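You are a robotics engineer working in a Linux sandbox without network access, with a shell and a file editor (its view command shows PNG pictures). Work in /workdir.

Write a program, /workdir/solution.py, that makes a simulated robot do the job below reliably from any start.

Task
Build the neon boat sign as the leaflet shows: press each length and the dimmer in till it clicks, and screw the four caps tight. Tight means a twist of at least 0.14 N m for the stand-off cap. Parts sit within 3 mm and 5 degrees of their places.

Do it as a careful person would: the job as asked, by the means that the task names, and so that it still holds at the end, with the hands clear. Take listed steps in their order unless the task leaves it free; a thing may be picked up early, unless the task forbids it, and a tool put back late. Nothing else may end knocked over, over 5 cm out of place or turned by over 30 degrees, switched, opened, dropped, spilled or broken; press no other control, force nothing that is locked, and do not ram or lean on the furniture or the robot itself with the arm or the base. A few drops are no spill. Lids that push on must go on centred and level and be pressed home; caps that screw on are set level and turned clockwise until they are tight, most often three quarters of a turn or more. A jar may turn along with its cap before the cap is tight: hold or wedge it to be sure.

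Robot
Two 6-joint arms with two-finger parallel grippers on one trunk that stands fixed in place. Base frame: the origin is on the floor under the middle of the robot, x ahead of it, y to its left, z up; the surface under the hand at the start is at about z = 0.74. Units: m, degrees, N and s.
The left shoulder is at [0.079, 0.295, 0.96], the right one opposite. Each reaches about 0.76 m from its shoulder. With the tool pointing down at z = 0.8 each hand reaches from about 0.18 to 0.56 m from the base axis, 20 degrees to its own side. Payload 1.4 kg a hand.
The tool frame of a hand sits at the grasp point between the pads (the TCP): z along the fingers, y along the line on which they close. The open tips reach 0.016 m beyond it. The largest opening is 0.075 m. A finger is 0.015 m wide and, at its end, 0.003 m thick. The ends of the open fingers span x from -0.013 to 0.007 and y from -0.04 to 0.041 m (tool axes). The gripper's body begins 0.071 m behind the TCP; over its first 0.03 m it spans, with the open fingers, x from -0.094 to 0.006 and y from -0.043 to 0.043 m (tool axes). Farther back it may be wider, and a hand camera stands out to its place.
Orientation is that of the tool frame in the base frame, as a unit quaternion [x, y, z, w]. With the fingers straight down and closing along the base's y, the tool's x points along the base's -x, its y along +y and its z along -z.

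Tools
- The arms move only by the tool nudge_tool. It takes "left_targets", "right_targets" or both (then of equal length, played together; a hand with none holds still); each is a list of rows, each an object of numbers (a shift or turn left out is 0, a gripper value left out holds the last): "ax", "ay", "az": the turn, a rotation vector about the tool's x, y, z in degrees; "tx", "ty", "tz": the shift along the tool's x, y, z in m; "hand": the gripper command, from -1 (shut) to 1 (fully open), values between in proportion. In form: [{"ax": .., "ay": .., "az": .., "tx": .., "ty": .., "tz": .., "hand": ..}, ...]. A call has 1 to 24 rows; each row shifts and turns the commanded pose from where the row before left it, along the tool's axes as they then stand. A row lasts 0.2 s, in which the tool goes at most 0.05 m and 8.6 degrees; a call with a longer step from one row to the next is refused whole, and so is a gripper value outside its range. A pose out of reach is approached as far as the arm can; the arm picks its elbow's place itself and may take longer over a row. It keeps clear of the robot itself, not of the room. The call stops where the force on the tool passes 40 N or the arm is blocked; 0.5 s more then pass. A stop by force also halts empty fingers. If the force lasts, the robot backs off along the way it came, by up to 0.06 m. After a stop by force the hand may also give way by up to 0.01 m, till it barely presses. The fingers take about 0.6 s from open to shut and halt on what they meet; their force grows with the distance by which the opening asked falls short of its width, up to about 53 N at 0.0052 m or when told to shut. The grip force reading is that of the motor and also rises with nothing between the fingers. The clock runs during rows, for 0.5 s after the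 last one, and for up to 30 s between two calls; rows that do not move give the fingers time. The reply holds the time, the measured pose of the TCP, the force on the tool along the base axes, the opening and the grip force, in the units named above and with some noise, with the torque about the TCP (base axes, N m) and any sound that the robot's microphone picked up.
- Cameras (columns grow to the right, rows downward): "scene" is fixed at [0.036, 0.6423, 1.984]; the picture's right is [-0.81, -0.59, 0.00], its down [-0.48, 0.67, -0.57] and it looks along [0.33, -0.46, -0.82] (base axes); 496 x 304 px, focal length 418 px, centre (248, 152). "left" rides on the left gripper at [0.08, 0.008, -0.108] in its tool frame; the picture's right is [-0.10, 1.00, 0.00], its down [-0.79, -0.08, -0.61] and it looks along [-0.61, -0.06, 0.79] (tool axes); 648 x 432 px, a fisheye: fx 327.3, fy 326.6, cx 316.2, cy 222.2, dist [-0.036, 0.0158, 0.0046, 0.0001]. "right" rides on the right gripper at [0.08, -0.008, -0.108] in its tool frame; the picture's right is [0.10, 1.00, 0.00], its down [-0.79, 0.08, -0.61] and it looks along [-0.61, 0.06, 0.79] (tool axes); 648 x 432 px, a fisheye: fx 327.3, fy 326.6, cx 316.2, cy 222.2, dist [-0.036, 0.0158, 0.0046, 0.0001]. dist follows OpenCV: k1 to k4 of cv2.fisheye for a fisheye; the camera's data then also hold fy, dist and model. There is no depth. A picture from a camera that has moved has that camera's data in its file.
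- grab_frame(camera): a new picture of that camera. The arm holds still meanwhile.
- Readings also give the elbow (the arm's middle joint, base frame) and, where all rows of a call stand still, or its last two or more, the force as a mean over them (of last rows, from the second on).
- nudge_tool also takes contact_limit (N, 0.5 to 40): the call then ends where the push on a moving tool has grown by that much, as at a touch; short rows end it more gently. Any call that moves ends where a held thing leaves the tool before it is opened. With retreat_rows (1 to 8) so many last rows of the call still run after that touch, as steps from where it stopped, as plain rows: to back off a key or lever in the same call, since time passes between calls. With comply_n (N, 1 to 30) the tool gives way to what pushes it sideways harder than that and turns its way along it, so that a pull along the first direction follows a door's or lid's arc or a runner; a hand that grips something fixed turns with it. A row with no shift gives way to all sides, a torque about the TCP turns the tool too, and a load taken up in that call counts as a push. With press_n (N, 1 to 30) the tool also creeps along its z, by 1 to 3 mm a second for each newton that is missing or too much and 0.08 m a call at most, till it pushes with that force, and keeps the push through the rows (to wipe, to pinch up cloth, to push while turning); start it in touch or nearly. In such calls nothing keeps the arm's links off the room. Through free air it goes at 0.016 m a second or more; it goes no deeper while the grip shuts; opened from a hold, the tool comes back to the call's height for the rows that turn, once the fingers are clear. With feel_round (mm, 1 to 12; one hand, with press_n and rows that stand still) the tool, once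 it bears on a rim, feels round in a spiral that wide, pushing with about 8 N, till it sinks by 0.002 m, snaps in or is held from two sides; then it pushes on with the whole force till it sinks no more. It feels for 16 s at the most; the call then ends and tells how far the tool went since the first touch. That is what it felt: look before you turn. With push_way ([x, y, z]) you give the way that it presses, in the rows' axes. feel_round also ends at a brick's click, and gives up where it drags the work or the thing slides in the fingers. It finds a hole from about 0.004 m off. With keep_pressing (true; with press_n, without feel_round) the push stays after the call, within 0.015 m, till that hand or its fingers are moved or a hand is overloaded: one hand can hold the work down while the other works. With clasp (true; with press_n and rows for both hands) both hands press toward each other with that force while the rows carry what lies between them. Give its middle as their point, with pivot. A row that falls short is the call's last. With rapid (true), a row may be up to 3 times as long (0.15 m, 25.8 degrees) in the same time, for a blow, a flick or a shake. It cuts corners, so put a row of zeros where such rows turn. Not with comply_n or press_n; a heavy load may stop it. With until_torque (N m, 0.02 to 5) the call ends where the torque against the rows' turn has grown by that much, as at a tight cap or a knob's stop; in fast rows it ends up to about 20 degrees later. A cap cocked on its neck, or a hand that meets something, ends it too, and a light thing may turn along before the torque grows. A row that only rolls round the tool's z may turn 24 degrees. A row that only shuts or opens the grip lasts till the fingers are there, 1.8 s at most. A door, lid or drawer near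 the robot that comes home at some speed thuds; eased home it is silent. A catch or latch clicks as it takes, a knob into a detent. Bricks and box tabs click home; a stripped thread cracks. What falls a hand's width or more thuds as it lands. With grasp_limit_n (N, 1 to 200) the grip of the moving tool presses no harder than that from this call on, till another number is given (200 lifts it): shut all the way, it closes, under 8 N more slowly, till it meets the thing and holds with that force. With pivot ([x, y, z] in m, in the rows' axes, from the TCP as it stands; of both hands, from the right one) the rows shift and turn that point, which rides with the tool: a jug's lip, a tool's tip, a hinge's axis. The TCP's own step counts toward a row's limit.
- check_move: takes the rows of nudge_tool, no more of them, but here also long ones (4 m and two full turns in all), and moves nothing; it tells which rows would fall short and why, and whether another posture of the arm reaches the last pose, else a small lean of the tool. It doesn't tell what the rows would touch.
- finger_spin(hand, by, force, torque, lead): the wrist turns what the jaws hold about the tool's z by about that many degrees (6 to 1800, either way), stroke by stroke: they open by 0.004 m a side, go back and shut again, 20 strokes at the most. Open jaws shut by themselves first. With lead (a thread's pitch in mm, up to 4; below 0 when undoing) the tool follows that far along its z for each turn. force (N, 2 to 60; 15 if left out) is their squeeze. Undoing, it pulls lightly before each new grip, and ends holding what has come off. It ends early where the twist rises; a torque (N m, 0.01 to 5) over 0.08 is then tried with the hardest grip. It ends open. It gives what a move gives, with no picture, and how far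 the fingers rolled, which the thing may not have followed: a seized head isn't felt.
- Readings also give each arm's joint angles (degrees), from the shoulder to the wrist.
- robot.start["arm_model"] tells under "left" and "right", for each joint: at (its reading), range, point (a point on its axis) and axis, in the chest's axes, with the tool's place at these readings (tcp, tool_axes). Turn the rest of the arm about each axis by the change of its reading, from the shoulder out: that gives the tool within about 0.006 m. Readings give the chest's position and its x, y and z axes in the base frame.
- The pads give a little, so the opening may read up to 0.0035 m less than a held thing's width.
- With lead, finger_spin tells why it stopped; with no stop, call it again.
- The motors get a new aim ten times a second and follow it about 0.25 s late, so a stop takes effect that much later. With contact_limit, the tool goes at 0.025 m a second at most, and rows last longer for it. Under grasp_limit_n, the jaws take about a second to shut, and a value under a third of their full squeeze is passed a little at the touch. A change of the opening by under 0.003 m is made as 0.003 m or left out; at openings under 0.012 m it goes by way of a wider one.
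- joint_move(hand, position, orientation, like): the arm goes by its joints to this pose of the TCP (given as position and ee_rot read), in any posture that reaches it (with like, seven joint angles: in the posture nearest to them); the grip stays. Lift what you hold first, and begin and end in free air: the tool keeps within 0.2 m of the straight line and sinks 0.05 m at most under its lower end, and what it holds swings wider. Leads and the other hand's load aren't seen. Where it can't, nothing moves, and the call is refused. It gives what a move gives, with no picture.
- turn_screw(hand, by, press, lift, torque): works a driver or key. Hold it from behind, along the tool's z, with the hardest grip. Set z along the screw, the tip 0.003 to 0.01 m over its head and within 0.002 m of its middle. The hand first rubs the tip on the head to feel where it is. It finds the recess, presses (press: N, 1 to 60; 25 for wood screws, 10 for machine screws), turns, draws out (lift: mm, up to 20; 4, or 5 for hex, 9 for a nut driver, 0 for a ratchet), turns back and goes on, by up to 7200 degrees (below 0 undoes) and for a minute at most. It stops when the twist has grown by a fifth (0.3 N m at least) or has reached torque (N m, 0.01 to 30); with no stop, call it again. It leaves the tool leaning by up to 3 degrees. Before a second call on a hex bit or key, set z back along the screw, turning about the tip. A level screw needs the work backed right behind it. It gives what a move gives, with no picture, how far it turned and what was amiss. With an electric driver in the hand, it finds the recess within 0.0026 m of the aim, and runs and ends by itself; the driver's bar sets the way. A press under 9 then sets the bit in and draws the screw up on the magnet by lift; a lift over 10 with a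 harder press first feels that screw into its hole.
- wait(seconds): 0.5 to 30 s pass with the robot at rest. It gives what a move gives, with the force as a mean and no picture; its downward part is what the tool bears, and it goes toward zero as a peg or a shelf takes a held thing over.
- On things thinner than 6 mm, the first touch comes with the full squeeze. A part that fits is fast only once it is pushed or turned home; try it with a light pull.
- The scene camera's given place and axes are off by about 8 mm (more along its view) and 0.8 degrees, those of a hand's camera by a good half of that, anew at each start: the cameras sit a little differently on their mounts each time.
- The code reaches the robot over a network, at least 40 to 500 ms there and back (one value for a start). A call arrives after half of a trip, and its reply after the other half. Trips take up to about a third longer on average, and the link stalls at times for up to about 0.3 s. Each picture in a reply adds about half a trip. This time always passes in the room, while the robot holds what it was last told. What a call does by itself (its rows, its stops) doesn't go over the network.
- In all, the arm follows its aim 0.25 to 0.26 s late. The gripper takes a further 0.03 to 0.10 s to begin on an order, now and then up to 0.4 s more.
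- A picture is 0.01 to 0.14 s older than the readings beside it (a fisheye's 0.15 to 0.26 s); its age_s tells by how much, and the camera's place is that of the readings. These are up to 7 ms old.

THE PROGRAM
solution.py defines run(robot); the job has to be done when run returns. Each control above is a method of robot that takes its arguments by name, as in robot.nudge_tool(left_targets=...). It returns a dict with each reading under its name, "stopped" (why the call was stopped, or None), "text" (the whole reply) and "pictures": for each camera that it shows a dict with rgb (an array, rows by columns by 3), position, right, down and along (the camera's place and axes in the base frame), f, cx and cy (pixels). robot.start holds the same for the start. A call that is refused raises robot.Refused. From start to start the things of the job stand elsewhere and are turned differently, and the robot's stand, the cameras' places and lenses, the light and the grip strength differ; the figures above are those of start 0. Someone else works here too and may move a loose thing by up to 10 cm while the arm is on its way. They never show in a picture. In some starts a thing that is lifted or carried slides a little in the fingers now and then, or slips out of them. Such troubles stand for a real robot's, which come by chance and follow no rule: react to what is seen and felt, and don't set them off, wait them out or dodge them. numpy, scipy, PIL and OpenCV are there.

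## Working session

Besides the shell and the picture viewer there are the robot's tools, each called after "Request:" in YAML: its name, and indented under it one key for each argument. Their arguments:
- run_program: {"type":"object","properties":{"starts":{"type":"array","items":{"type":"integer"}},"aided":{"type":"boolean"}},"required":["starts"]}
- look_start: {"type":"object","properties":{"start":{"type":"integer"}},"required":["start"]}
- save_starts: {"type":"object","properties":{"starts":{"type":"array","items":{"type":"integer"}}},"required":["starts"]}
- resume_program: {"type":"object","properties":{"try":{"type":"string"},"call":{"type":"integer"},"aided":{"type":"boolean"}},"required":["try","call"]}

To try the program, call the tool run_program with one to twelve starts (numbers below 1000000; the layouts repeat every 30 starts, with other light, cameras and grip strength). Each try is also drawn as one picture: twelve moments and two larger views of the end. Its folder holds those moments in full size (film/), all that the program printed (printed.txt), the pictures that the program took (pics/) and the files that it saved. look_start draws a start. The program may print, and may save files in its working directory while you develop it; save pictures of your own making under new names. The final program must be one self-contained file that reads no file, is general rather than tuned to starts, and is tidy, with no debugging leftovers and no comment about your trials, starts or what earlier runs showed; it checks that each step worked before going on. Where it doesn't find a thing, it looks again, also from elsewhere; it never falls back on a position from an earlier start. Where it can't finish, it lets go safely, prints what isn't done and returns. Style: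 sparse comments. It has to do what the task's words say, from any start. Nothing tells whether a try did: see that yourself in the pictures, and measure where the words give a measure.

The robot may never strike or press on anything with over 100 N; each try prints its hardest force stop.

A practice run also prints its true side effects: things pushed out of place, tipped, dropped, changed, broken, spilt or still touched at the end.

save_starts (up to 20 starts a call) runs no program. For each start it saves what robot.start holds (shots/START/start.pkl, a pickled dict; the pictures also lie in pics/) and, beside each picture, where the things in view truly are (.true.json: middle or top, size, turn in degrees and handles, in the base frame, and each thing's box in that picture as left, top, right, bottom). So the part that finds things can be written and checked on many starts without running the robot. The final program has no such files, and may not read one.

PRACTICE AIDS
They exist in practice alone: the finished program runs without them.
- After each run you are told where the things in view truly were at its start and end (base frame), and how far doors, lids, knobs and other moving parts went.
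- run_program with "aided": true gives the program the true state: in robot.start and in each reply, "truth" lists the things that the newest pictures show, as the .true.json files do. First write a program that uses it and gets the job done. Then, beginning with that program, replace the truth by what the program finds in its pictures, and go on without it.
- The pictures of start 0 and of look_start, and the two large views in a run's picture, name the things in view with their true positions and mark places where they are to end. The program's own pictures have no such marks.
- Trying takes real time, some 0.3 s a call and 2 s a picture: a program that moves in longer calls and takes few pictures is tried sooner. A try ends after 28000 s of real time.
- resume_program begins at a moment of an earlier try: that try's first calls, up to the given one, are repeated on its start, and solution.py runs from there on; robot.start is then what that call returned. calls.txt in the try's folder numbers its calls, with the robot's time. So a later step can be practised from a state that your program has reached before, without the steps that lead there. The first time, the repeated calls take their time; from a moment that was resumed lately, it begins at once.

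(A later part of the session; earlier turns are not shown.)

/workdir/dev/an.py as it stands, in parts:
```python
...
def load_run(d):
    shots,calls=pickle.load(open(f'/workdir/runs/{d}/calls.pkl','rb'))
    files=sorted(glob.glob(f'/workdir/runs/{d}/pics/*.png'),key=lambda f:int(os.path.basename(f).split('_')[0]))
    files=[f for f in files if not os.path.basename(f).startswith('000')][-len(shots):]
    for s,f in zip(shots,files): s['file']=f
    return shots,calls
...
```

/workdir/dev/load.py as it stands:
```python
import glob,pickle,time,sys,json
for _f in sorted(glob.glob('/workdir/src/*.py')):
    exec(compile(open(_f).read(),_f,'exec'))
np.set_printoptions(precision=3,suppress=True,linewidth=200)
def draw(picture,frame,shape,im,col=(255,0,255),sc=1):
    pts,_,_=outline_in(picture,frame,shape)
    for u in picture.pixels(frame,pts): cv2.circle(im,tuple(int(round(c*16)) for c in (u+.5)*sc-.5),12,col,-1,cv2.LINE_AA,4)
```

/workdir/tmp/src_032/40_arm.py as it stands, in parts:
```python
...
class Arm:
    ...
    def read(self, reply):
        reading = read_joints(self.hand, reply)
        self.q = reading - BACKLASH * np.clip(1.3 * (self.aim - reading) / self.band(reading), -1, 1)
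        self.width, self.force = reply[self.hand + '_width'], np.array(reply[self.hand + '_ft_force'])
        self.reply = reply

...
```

View /workdir/tmp/m.png

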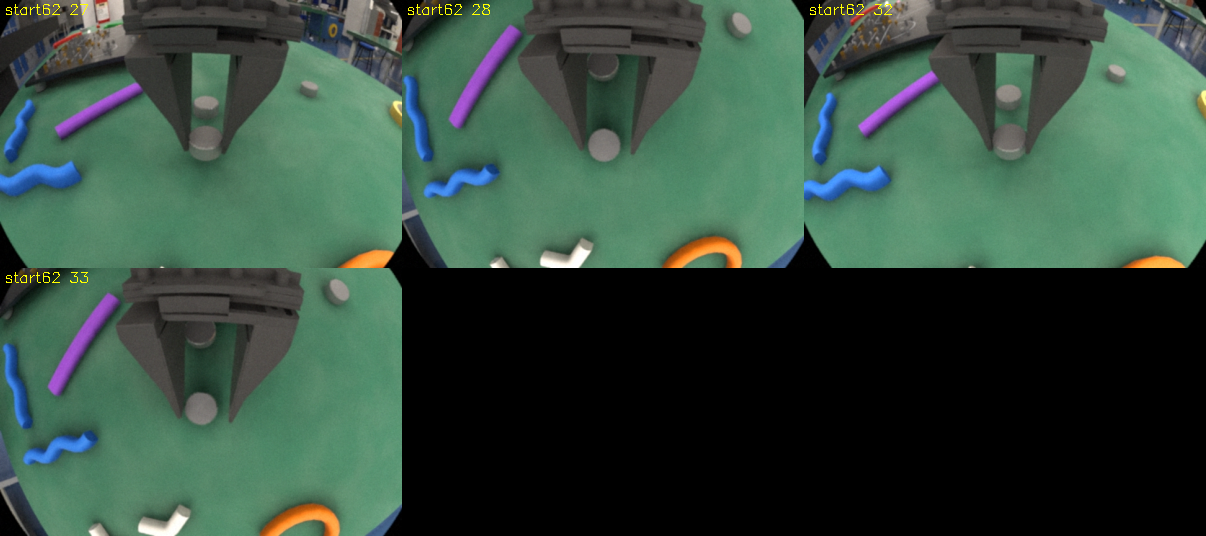

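```bash
cd /workdir; cat src/20_shapes.py; cat src/50_bench.py; cat dev/an.py tmp/v2.py
```

```text
# ---------------------------------------------------------------- the kit (mm; board: x right, y up)

MM = 0.001
BOARD_HALF = np.array([0.18, 0.135])
CLIP_HEIGHT, SEAT_HEIGHT = 0.0105, 0.002
STUDS = grid((160, -160), (-115, 115))
D_SECTION = np.array([(-6, 4.5), (-6, 0), (-2, 0), (2, 0), (6, 0), (6, 4.5)]
                     + [(6 * np.cos(a), 9 + 6 * np.sin(a)) for a in np.linspace(0, np.pi, 9)]) * MM


def resample(line, step):
    run = np.concatenate([[0], np.cumsum(norm(np.diff(line, axis=0)))])
    at = np.linspace(0, run[-1], max(int(round(run[-1] / step)), 1) + 1)
    return np.stack([np.interp(at, run, column) for column in line.T], 1)


def filleted(corners, radius):
    corners = np.array(corners, float)
    out = [corners[0]]
    for a, b, c in zip(corners, corners[1:], corners[2:]):
        u, v = unit(a - b), unit(c - b)
        half = np.arccos(u @ v) / 2
        centre = b + unit(u + v) * radius / np.sin(half)
        spokes = [b + w * radius / np.tan(half) - centre for w in (u, v)]
        out += list(centre + radius * unit(np.linspace(*spokes, 16)))
    return np.array(out + [corners[-1]])


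def tangents(line):
    return unit(np.gradient(line, axis=0))


def sweep(line, section):
    across = np.cross(UP, tangents(line))
    return line[:, None] + across[:, None] * section[:, :1] + UP * section[:, 1:]


def in_view(eye, points, cores, lead=0.012):
    """Whether the rays to the points pass by the lengths with these cores, as far as they lie by the lead before them."""
    along = unit(points - eye) @ (cores - eye).T
    return ~np.any((norm(cores - eye) ** 2 - along ** 2 < 0.006 ** 2) & (along < norm(points - eye)[:, None] - lead), 1)


class Shape:
    """A solid made of rings, resting on z = 0, with the line along which it can be gripped."""

    def __init__(self, name, colour, rings, line, width, turns=(0,)):
        self.name, self.colour, self.rings, self.line, self.width, self.turns = name, colour, rings, line, width, turns
        self.points = rings.reshape(-1, 3)
        self.height, self.radius = self.points[:, 2].max(), norm(self.points[:, :2]).max()
        self.upright, self.on_side, self.core, self.centre = self, None, rings[2:-2].mean(1), line.mean(0)
        self.length = 0 if line[:, 1].any() else np.ptp(line[:, 0])  # of a straight part
        along, around = np.diff(rings, axis=0), np.roll(rings, -1, 1) - rings
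        faces = unit(np.cross(around[:-1] + around[1:], along + np.roll(along, -1, 1)))
        edges = [(rings[:-1] + along / 2, along, faces, np.roll(faces, 1, 1))]
        for end, sign in ((0, -1), (-1, 1)):
            lid = np.broadcast_to(sign * unit(along[end].mean(0)), faces[end].shape)
            edges.append((rings[end] + around[end] / 2, around[end], faces[end], lid))
        self.edges = [np.concatenate([e[i].reshape(-1, 3) for e in edges]) for i in range(4)]
        self.end = np.repeat([0, 1, 2], [e[0].size // 3 for e in edges])

    def outline(self, eye):
        """Points of the silhouette seen from the eye, the outward directions there, and the end that each is on."""
        at, along, first, second = self.edges
        rim = np.sum((eye - at) * first, 1) * np.sum((eye - at) * second, 1) < 0
        at, out = at[rim], unit(np.cross(along[rim], eye - at[rim]))
        out *= np.sign(np.sum(out * (first + second)[rim], 1, keepdims=True))
        free = in_view(eye, at + 0.0015 * out, self.core, -np.inf)
        return at[free], out[free], self.end[rim][free]

    def span(self, hold):
        """How far apart it holds the pads."""
        return np.where((self.length > 0) & (abs(hold[..., 0, 1]) > 0.9), self.length, self.width)[()]

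    def squashed(self, grasp, scale):
        """The shape as it looks when it gives between the pads."""
        rings = apply(grasp, apply(inv(grasp), self.rings) * (1, scale, 1))
        return Shape(self.name, self.colour, rings, self.line, self.width)


def make_length(name, colour, path, turns=(0,)):
    line = resample(np.c_[path, np.zeros(len(path))] * MM, 0.004)
    shape = Shape(name, colour, sweep(line, D_SECTION), line, 0.012, turns)
    if len(path) == 2:
        foot_to_the_left = pose(turn(0, 90), (0, 0.0075, 0.006))
        shape.on_side = Shape(name, colour, apply(foot_to_the_left, shape.rings), line, 0.015)
        shape.on_side.upright = shape
    return shape


def make_straight(name, colour, length):
    return make_length(name, colour, [(-length / 2, 0), (length / 2, 0)], (0, 180))


def make_dimmer():
    line = np.linspace((-0.025, 0, 0), (0.025, 0, 0), 13)
    section = resample(np.array([(-13, 0), (13, 0), (13, 15), (-13, 15), (-13, 0)]) * MM, 0.0041)[:-1]
    return Shape('dimmer', 'grey', sweep(line, section), line, 0.026, (0, 180))


def make_cap():
    rings = turn(2, np.arange(0, 360, 7.5)) @ (0.012, 0, 0) + np.linspace(0, 0.012, 3)[:, None, None] * UP
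    cap = Shape('cap', 'steel', rings, np.zeros((1, 3)), 0.024, range(0, 360, 15))
    cap.upturned = copy.copy(cap)
    cap.on_rim = Shape('standing cap', 'steel', apply(pose(turn(1, 90), (-0.006, 0, 0.012)), rings), cap.line, cap.width)
    cap.on_rim.upright = cap
    return cap


def make_stud():
    rim = turn(2, np.arange(0, 360, 30)) @ (MM, 0, 0)
    rings = np.array([radius * rim + z * MM * UP for radius, z in ((3.2, -2), (3.2, 2), (3.2, 5.8), (2, 7))])
    return Shape('stud', 'steel', rings, np.zeros((1, 3)), 0.0064)


def edges_of(ring):
    along = np.roll(ring, -1, 0) - ring
    return ring + along / 2, along


STUD = make_stud()
TOPS = {'cap': edges_of(make_cap().rings[-1]),
        'dimmer': edges_of(resample(np.array([(25, 13, 15), (-25, 13, 15), (-25, -13, 15), (25, -13, 15), (25, 13, 15)]) * MM, 0.002)[:-1])}


class Place:
    """Where a part belongs on the board, and the clips that take it."""

    def __init__(self, shape, x, y, clips=(), yaw=0):
        self.shape, self.seat = shape, flat_pose(x * MM, y * MM, SEAT_HEIGHT, yaw)
        self.clips, self.state = np.reshape(clips, (-1, 2)) * MM, 'empty'
        self.turned, self.tries = 0, 0


def make_places():
    """The leaflet's steps, in their order."""
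    u, a = np.linspace(-58, 58, 117), np.linspace(0, np.pi, 90)
    wave = make_length('wave', 'blue', np.c_[u, 4.9 * np.sin(u * np.pi / 29)], (0, 180))
    hull = make_length('hull', 'red', filleted([(-82, 15), (-56, -15), (56, -15), (82, 15)], 18))
    jib = make_length('jib', 'green', filleted([(28, 44), (-34, -44), (28, -44)], 9))
    mainsail = make_length('mainsail', 'pink', filleted([(-32, 49), (38, -49), (-32, -49)], 9))
    sun = make_length('sun', 'orange', np.c_[40 * np.cos(a), 40 * np.sin(a) - 20])
    gull = make_length('gull', 'white', filleted([(-24, 7.5), (0, -8), (24, 7.5)], 9))
    cap = make_cap()
    return [Place(wave, -70, -108, [(-29, 0), (29, 0)]), Place(wave, 70, -108, [(-29, 0), (29, 0)]),
            Place(hull, -60, -59, [(-42, -15), (42, -15)]),
            Place(make_straight('deck line', 'white', 104), -60, -41, [(-34.5, 0), (34.5, 0)]),
            Place(make_straight('mast', 'white', 140), -60, 48, [(-49, 0), (30.5, 0)], 90),
            Place(make_straight('pennant', 'red', 36), -25, 113, [(0, 0)]),
            Place(jib, -114, 32, [(17.5, 28.5), (6, -44)]),
            Place(mainsail, -2, 37, [(-19.5, 31.5), (-7.5, -49)]),
            Place(make_straight('horizon', 'purple', 112), 108, -22, [(-28, 0), (28, 0)]),
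            Place(sun, 108, 16, [(-30, 6.7), (30, 6.7)]),
            Place(make_straight('long gleam', 'yellow', 72), 108, -50, [(-24.5, 0), (24.5, 0)]),
            Place(make_straight('short gleam', 'yellow', 40), 108, -78, [(0, 0)]),
            Place(gull, 52, 100.5, [(-14.6, 1), (14.6, 1)]), Place(gull, 112, 74.4, [(-14.6, 1), (14.6, 1)]),
            Place(make_dimmer(), -150, 58, [(0, 0)], 90)] + [Place(cap, x, y, [(0, 0)]) for x, y in STUDS]


# ---------------------------------------------------------------- the hand (tool frame)

MOUNT = {'left': pose(Rotation.from_matrix([[-0.0972, -0.7871, -0.6091], [0.9953, -0.0768, -0.0596],
                                            [0.0002, -0.6121, 0.7908]]).as_matrix(), (0.0798, 0.0079, -0.1073)),
         'right': pose(Rotation.from_matrix([[0.0978, -0.787, -0.6091], [0.9952, 0.0773, 0.06],
                                             [-0.0002, -0.6121, 0.7908]]).as_matrix(), (0.0799, -0.0079, -0.1073))}
FINGER_CORNERS = np.array([
    [(5.94, 0, 16), (6.41, 2.37, 16), (6.41, 7.23, -11.49), (6.51, 23.21, -50), (-4.49, -0.82, 16), (-46.71, 1.56, -31.18)],
    [(5.25, 0, 16), (6.62, 2.87, 16), (6.34, 7.87, -11.12), (6.62, 23.69, -50), (-4.43, -0.13, 16), (-46.81, 2.18, -31.08)]]) * MM
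FINGER_RINGS = np.array([[(6.4, 0, z), (6.4, thick, z), (back, thick, z), (back, 0, z)] for z, thick, back in
                         ((16, 2.7, -4.5), (-11.3, 7.6, -29), (-31, 15.6, -47), (-50, 23.5, -52), (-71, 24, -52))]) * MM
WIDE_OPEN = 0.075


def finger(points, side, opening):
    return (points + np.array([0, opening / 2, 0])) * np.array([1, side, 1])
# ---------------------------------------------------------------- the bench: what lies where, and where there is room


def hand_points():
    """Points along a finger's edges, and points on the rest of the hand."""
    front, back = FINGER_RINGS[:3, 1], FINGER_RINGS[:3, 2]
    rails = [*FINGER_RINGS[:3].swapaxes(0, 1), (2 * front + back) / 3, (front + 2 * back) / 3]
    edges = np.concatenate([resample(rail[i:i + 2], step) for rail in rails for i, step in ((0, 0.003), (1, 0.007))])
    body = [grid(np.linspace(-0.094, 0.008, 7), np.linspace(-0.045, 0.045, 6), (-0.071, -0.105)),
            grid(np.linspace(-0.052, 0.008, 4), (-0.04, 0.04), (-0.05,)),
            grid((-0.085, -0.005), (-0.04, 0.04), (-0.14, -0.2)),
            grid((0.03, 0.05), (-0.01, 0.01), (-0.11,))]
    return edges, np.concatenate(body)


FINGER_POINTS, BODY_POINTS = hand_points()
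CAMERA_POINTS = grid((-0.015, 0.015), (-0.015, 0.015), (-0.026, 0.002))
KNOB = turn(2, np.arange(0, 360, 30)) @ (0.009, 0, 0.022)


def fingers(opening):
    return np.concatenate([finger(FINGER_POINTS, side, opening) for side in (1, -1)])


@functools.cache
def fixtures(place):
    """Footprints, in the part's frame, of the clips, stops or stud at a place."""
    shape = place.shape
    if shape.name == 'cap':
        return [grid((-0.003, 0.003), (-0.003, 0.003), (0,))]
    line, along = shape.line, tangents(shape.line)
    spots = [(line[0] - 0.002 * along[0], along[0], 0.001, 0.004), (line[-1] + 0.002 * along[-1], along[-1], 0.001, 0.004)]
    for clip in place.clips:
        way = along[norm(line[:, :2] - clip).argmin()]
        spots += [(np.r_[clip, 0] + side * (shape.width / 2 + 0.0018) * np.cross(UP, way), way, 0.004, 0.0012) for side in (1, -1)]
    return [at + grid((-long, long), (-wide, wide)) @ np.array([way, np.cross(UP, way)]) for at, way, long, wide in spots]


class Relief:
    """The heights of all that stands on the table, a millimetre to the cell."""

    def __init__(self, bench, without=None):
        self.fine = cv2.resize(bench.clutter(), None, fx=3, fy=3, interpolation=cv2.INTER_NEAREST)
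        layers = [(BOARD_Z, self.cells(apply(bench.board, grid(*np.outer(BOARD_HALF, (-1, 1)), (0,)))))]
        solids = [(t.pose, t.shape) for t in bench.things if t is not without]
        for place in bench.places:
            seat = bench.board @ place.seat
            layers += [(BOARD_Z + CLIP_HEIGHT, outline) for outline in self.cells(apply(seat, fixtures(place)))]
            solids += [(seat, place.shape)] * (place.state != 'empty')
        for frame, shape in solids:
            rings = apply(frame, shape.rings)
            top, cells = rings[..., 2].max(), self.cells(rings)
            layers += [(top, pair) for pair in np.concatenate([cells[:-1], cells[1:]], 1)]
            if shape.name == 'dimmer':
                layers.append((apply(frame, KNOB)[:, 2].max(), self.cells(apply(frame, KNOB))))
        for top, outline in sorted(layers, key=lambda layer: layer[0]):
            cv2.fillConvexPoly(self.fine, cv2.convexHull(outline), float(top))
        self.fine = cv2.dilate(self.fine, np.ones((3, 3), np.uint8))
        self.coarse = cv2.dilate(self.fine, np.ones((19, 19), np.uint8))

    def cells(self, points):
        cells = np.rint((points[..., :2] - (TABLE[:2, 3] - TABLE_HALF)) / MM + 1).astype(np.int32)
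        return np.clip(cells, 0, np.array(self.fine.shape[::-1], np.int32) - 1)

    def room_below(self, layer, points):
        cells = self.cells(points)
        return (points[..., 2] - layer[cells[..., 1], cells[..., 0]]).min(-1)

    def clearance(self, arm, tools, opening):
        """How far the hand could sink from each pose; negative where it would touch something."""
        if tools.ndim > 2 and len(tools) > 400:
            return np.concatenate([self.clearance(arm, some, opening) for some in np.array_split(tools, len(tools) // 200)])
        body = apply(tools, np.r_[BODY_POINTS, apply(arm.mount, CAMERA_POINTS)])
        tips = apply(tools, fingers(opening))
        return np.minimum(self.room_below(self.fine, tips), self.room_below(self.coarse, body) - 0.005)


class Bench:
    def __init__(self, calibration):
        self.calibration, self.places, self.things = calibration, make_places(), []
        self.cells = apply(TABLE, plane_points(TABLE_HALF, CELL))
        self.bare, self.open, self.pale = (np.zeros(self.cells.shape[:2], bool) for _ in range(3))

    @property
    def board(self):
        return self.calibration.board

    def off_board(self, points):
        return (abs(apply(inv(self.board), points)[..., :2]) - BOARD_HALF).max(-1)

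    def hidden(self, eyes, thing):
        """The share of a part on the table that the board hides from each eye."""
        points = apply(thing.pose, thing.shape.points[::11])
        rays = eyes[:, None] - points
        crossings = points + rays * ((BOARD_Z - points[:, 2]) / rays[..., 2].clip(0.01))[..., None]
        return (self.off_board(crossings) < 0.005).mean(1) * (not is_raised(thing.pose))

    def past_board(self, picture, thing):
        """The picture, less the board if that may hide some of the part."""
        rest = copy.copy(picture)
        if self.hidden(picture.camera[None, :3, 3], thing).any():
            rim = picture.pixels(self.board, board_rim()[0]).astype(np.int32)
            rest.clear = cv2.fillConvexPoly(picture.clear.copy(), cv2.convexHull(rim), 0)
        return rest

    def is_on_table(self, points):
        cells = np.rint((points[..., :2] - TABLE[:2, 3] + TABLE_HALF) / CELL).astype(int)
        table = (self.bare | self.near_things(0.015)) & (self.off_board(self.cells) > 0)
        return table[cells[..., 1].clip(0, len(table) - 1), cells[..., 0].clip(0, table.shape[1] - 1)].mean() > 0.95

    def near(self, things, radius):
        near = np.zeros(self.bare.shape, np.uint8)
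        for thing in things:
            line = np.rint((apply(inv(TABLE) @ thing.pose, thing.shape.line)[:, :2] + TABLE_HALF) / CELL).astype(np.int32)
            cv2.polylines(near, [np.r_[line, line[-1:]]], False, 1, int((2 * radius + thing.shape.width) / CELL))
        return near > 0

    def near_things(self, radius, without=None):
        return self.near([thing for thing in self.things if thing is not without], radius)

    def remove(self, thing):
        self.bare = self.bare | self.near_things(0.008) & ~self.near_things(0.008, thing)
        self.open = self.open | self.near_things(0.02) & ~self.near_things(0.02, thing)
        self.things = [t for t in self.things if t is not thing]

    def without(self, thing):
        bench = copy.copy(self)
        bench.remove(thing)
        return bench

    def forget(self, thing):
        self.bare &= ~self.near([thing], 0.003)
        self.things.remove(thing)

    def note(self, picture, stray=None):
        """Takes in what a picture shows of the table and of the parts on it, and of a stray part on the board."""
        at, clear = top_view(picture, 0)
        bare, floor, pale = (sample(picture.mask(colour), at) * clear > 0.9 for colour in ('table', 'floor', 'grey'))
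        self.bare, self.open, self.pale = self.bare | bare, self.open | bare | floor, self.pale | pale
        for thing in [t for t in self.things if is_gone(picture, t)]:
            self.remove(thing)
        found = find_parts(picture, list({p.shape: 0 for p in self.places}), self.off_board(self.cells) < 0.003)
        if stray and not any(t.shape.upright is stray and self.off_board(t.pose[:3, 3]) < 0.04 for t in found):
            found += self.strays(picture, stray)
        for new in found:
            same = [t for t in self.things if apart(t, new) < 0.011]
            if all(new.distance < t.distance + 0.03 for t in same):
                new.misfits, new.carries = [place for t in same for place in t.misfits], sum(t.carries for t in same)
                self.things = [t for t in self.things if t not in same] + [new]

    def strays(self, picture, shape):
        """Parts of a kind that lie about on the board. One that has fallen into its place is noted as loose there."""
        def share_over(thing, place):
            line = apply(inv(self.board @ place.seat) @ thing.pose, thing.shape.line)
            return np.mean(norm((line[:, None] - place.shape.line)[..., :2]).min(1) < (0.005 if place.state == 'empty' else 0.009))

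        filled = [p for p in self.places if p.state != 'empty' and tint(p.shape) == tint(shape)]
        picture.clear = covered(picture, [(self.board @ p.seat, p.shape) for p in filled])
        found = find_parts(picture, [shape], self.off_board(self.cells) > 0.03, STRAY_Z)
        found = [t for t in found if self.off_board(t.pose[:3, 3]) < 0.005 and all(share_over(t, p) < 0.5 for p in filled)]
        for thing, place in itertools.product(found, self.places):
            if place.state == 'empty' and place.shape is thing.shape and thing in found and share_over(thing, place) == 1:
                place.state = 'loose'
                found.remove(thing)
        return found

    def clutter(self):
        """Heights for what is neither table nor part: small things are low, large ones may be tall."""
        unknown = np.uint8(~self.open & ~self.near_things(0.02) & (self.off_board(self.cells) > 0.035))
        unknown &= cv2.dilate(np.uint8(self.pale & ~self.open), disc(10))
        large = cv2.dilate(cv2.morphologyEx(unknown, cv2.MORPH_OPEN, disc(8)), disc(8)) & unknown & (self.cells[..., 0] > 0.55)
        return np.float32(TABLE_Z + 0.02 * cv2.morphologyEx(unknown, cv2.MORPH_OPEN, disc(1)) + 0.25 * large)

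    def free_spots(self, shape, thing=None):
        """Poses on the table with room around the part, and a cost for those with little."""
        free = (self.bare | self.near_things(0.006)) & ~self.near_things(0.003, thing) & (self.off_board(self.cells) > 0)
        room = cv2.distanceTransform(cv2.morphologyEx(np.uint8(free), cv2.MORPH_CLOSE, disc(1)), cv2.DIST_L2, 3) * CELL
        cells = np.argwhere(room[::8, ::8] > 0.02)[:, ::-1] * 8
        yaws = [0] if shape.name == 'cap' else np.arange(0, 360, 30)
        at, yaw = np.repeat(cells * CELL - TABLE_HALF, len(yaws), 0), np.tile(yaws, len(cells))
        local = flat_pose(*at.T, 0, yaw)
        line = np.rint((apply(local, shape.line)[..., :2] + TABLE_HALF) / CELL).astype(int)
        least = room[line[..., 1].clip(0, room.shape[0] - 1), line[..., 0].clip(0, room.shape[1] - 1)].min(1) - shape.width / 2
        keep = (least > (0.021 if shape is not shape.upright else 0.016)) & (local[:, 0, 3] + TABLE[0, 3] < 0.68)
        return TABLE @ local[keep], (0.05 - least[keep]).clip(0) ** 2 * 1200


def is_gone(picture, thing):
    at = picture.pixels(thing.pose, thing.shape.line[None] + 0.008 * UP)
    near = norm(thing.pose[:3, 3] - picture.camera[:3, 3]) < max(thing.distance + 0.05, 0.3)
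    return near and (sample(cv2.erode(picture.mask('table'), disc(4)) * picture.clear, at) > 0.9).mean() > 0.4


def apart(a, b):
    return norm(apply(a.pose, a.shape.line)[:, None] - apply(b.pose, b.shape.line)).min()
exec(open('/workdir/dev/load.py').read())
import os
_src=open('/workdir/dev/harness.py').read().replace("open('log.txt','w')","sys.stdout");exec(_src)
def load_run(d):
    shots,calls=pickle.load(open(f'/workdir/runs/{d}/calls.pkl','rb'))
    files=sorted(glob.glob(f'/workdir/runs/{d}/pics/*.png'),key=lambda f:int(os.path.basename(f).split('_')[0]))
    files=[f for f in files if not os.path.basename(f).startswith('000')][-len(shots):]
    for s,f in zip(shots,files): s['file']=f
    return shots,calls
def pic(s):
    j=json.load(open(s['file'][:-3]+'json'));j['rgb']=cv2.imread(s['file'])[...,::-1].copy()
    p=Picture(j,s['gain'],s['mount'],s['width']);p.q,p.hand=s['q'],s['hand'];p.place(s['tool']);p.bgr=j['rgb'][...,::-1].copy();return p
def sheet(ims,cols,out='/workdir/tmp/m.png'):
    ims=list(ims);ims+=[ims[0]*0]*(-len(ims)%cols)
    cv2.imwrite(out,np.vstack([np.hstack(ims[i:i+cols]) for i in range(0,len(ims),cols)]))
def crop(p,solids=(),box=(190,450,32,312),sc=1.3,text=''):
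    im=cv2.resize(p.bgr,None,fx=sc,fy=sc,interpolation=cv2.INTER_CUBIC)
    for i,(f,s) in enumerate(solids): draw(p,f,s,im,[(255,0,255),(0,255,255),(0,0,255)][i%3],sc)
    x0,x1,y0,y1=(int(v*sc) for v in box);im=im[y0:y1,x0:x1][::-1,::-1].copy()
    cv2.putText(im,text,(4,14),0,.5,(0,255,255),1);return im
exec(open('/workdir/dev/an.py').read())
ims=[]
for a in sys.argv[1:]:
    d,ns=a.split(':');shots,_=load_run(d)
    for n in ns.split(','):
        im=cv2.resize(cv2.imread(shots[int(n)]['file']),None,fx=.62,fy=.62,interpolation=cv2.INTER_AREA)[::-1,::-1].copy();cv2.putText(im,d[4:]+' '+n,(4,14),0,.5,(0,255,255),1);ims.append(im)
sheet(ims,3)
```

```bash
cd /workdir; for s in 63 65 68; do grep -E "hold|swing at|grip miss|TROUBLE|CAPS" runs/033_start$s/log.txt | cut -c1-120 | head -32 | grep -B3 -E "TROUBLE the fingers" | head -9; done
cat > tmp/q1.py <<'E'
exec(open('/workdir/dev/an.py').read())
shots,calls=load_run('033_start62')
for c in calls[62:75]:
    r=c[3]
    if c[1]=='grab_frame': print(c[0],'look');continue
    print(c[0],c[1],len(c[2].get('right_targets',[])),r['right_position'],r['right_ft_force'],r['right_moment'],r['right_joint angles'],r['right_width'])
E
python3 tmp/q1.py
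```

```text
  swing at [ 0.37 -0.55] -120 cost 1.6
  hold 27 w 23.5 32 1.00 1.00 doubt 13 5 [-0.48  0.63 -2.78 -1.24 -0.61  0.23]
  grip miss [-0.5   5.73 -8.88  0.01  1.02  0.88]
TROUBLE the fingers do not get round the cap
--
  swing at [ 0.37 -0.55] -120 cost 1.4
  hold 32 w 23.5 28 1.00 1.00 doubt 9 7 [-0.1   0.25 -0.14 -0.14  0.09 -0.02]
  grip miss [-1.31  4.94 -8.84  0.08  0.9   0.61]
TROUBLE the fingers do not get round the cap
  swing at [ 0.32 -0.46] 30 cost 0.7
  hold 27 w 24.0 25 0.93 0.93 doubt 37 36 [ 0.02 -0.07 -0.09  0.07  0.16 -0.  ]
  grip miss [-5.46  1.64 -8.28  0.65  0.55 -0.45]
TROUBLE the fingers do not get round the cap
--
  swing at [ 0.32 -0.46] 30 cost 0.6
  hold 32 w 24.0 29 1.00 1.00 doubt 8 7 [ 0.06  0.12 -0.02  0.17  0.1   0.01]
  grip miss [-5.14  1.9  -7.7   1.46  0.92  0.14]
TROUBLE the fingers do not get round the cap
  swing at [ 0.34 -0.48] 30 cost 0.9
  hold 38 w 23.5 27 1.00 1.00 doubt 5 4 [ 0.81 -0.01  0.25 -0.01  0.03 -0.01]
  grip miss [-5.41  0.77 -8.47  0.61  0.16 -0.32]
TROUBLE the fingers do not get round the cap 
--
  swing at [ 0.34 -0.48] 30 cost 0.9
  hold 43 w 24.0 29 1.00 1.00 doubt 5 4 [ 0.09  0.1  -0.57  0.25 -0.01  0.  ]
  grip miss [-4.57  0.05 -8.08 -0.15 -0.69 -0.41]
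TROUBLE the fingers do not get round the cap 
63 nudge_tool 16 [0.466, -0.4637, 0.7704] [1.4, -1.3, 1.5] [-0.01, 0.13, -0.08] [-20.6, 46.5, 0.0, 87.2, 43.8, 78.8, -86.3] 0.0235
64 look
65 nudge_tool 4 [0.4655, -0.4626, 0.76] [-3.8, -0.3, 6.5] [0.03, 0.06, -0.05] [-20.6, 47.9, 0.0, 87.3, 42.9, 78.5, -86.6] 0.0235
66 nudge_tool 2 [0.4654, -0.4647, 0.7613] [1.4, -0.5, 0.0] [0.0, 0.03, -0.05] [-20.8, 47.7, 0.0, 87.2, 43.0, 78.6, -86.6] 0.0335
67 nudge_tool 13 [0.4726, -0.4531, 0.7684] [-8.7, -0.6, 4.4] [0.19, -0.17, 0.05] [-3.7, 70.2, 0.0, 58.7, 68.7, 124.4, -63.9] 0.0335
68 look
69 nudge_tool 4 [0.4717, -0.4535, 0.7693] [-7.7, -0.3, 5.7] [0.38, -0.29, 0.13] [-3.6, 70.5, 0.0, 58.3, 69.3, 125.0, -63.6] 0.0334
70 nudge_tool 4 [0.472, -0.4547, 0.77] [-4.0, 0.3, 6.0] [0.44, -0.27, 0.09] [-3.6, 70.5, 0.0, 58.3, 69.4, 125.4, -63.5] 0.0334
71 nudge_tool 4 [0.4716, -0.4545, 0.7702] [-7.4, -0.2, 7.2] [0.47, -0.39, 0.12] [-3.5, 70.7, 0.0, 58.1, 69.6, 125.5, -63.0] 0.0334
72 nudge_tool 4 [0.4718, -0.4557, 0.771] [-9.9, 0.8, 7.7] [0.57, -0.46, 0.02] [-3.6, 70.9, 0.0, 57.8, 69.9, 126.0, -63.6] 0.0334
73 nudge_tool 2 [0.4722, -0.4562, 0.7729] [1.0, 0.7, -1.4] [0.03, -0.08, 0.04] [-3.7, 70.7, 0.0, 57.7, 70.0, 126.0, -63.6] 0.0414
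74 nudge_tool 5 [0.4745, -0.456, 0.783] [-2.6, 0.0, 0.4] [0.0, -0.05, 0.07] [-3.7, 70.6, 0.0, 55.5, 72.7, 126.0, -62.9] 0.0414
75 nudge_tool 5 [0.4731, -0.456, 0.8153] [-0.9, -0.4, -3.1] [-0.01, -0.14, -0.02] [-3.6, 65.7, 0.0, 57.4, 75.2, 126.0, -63.6] 0.0414
```

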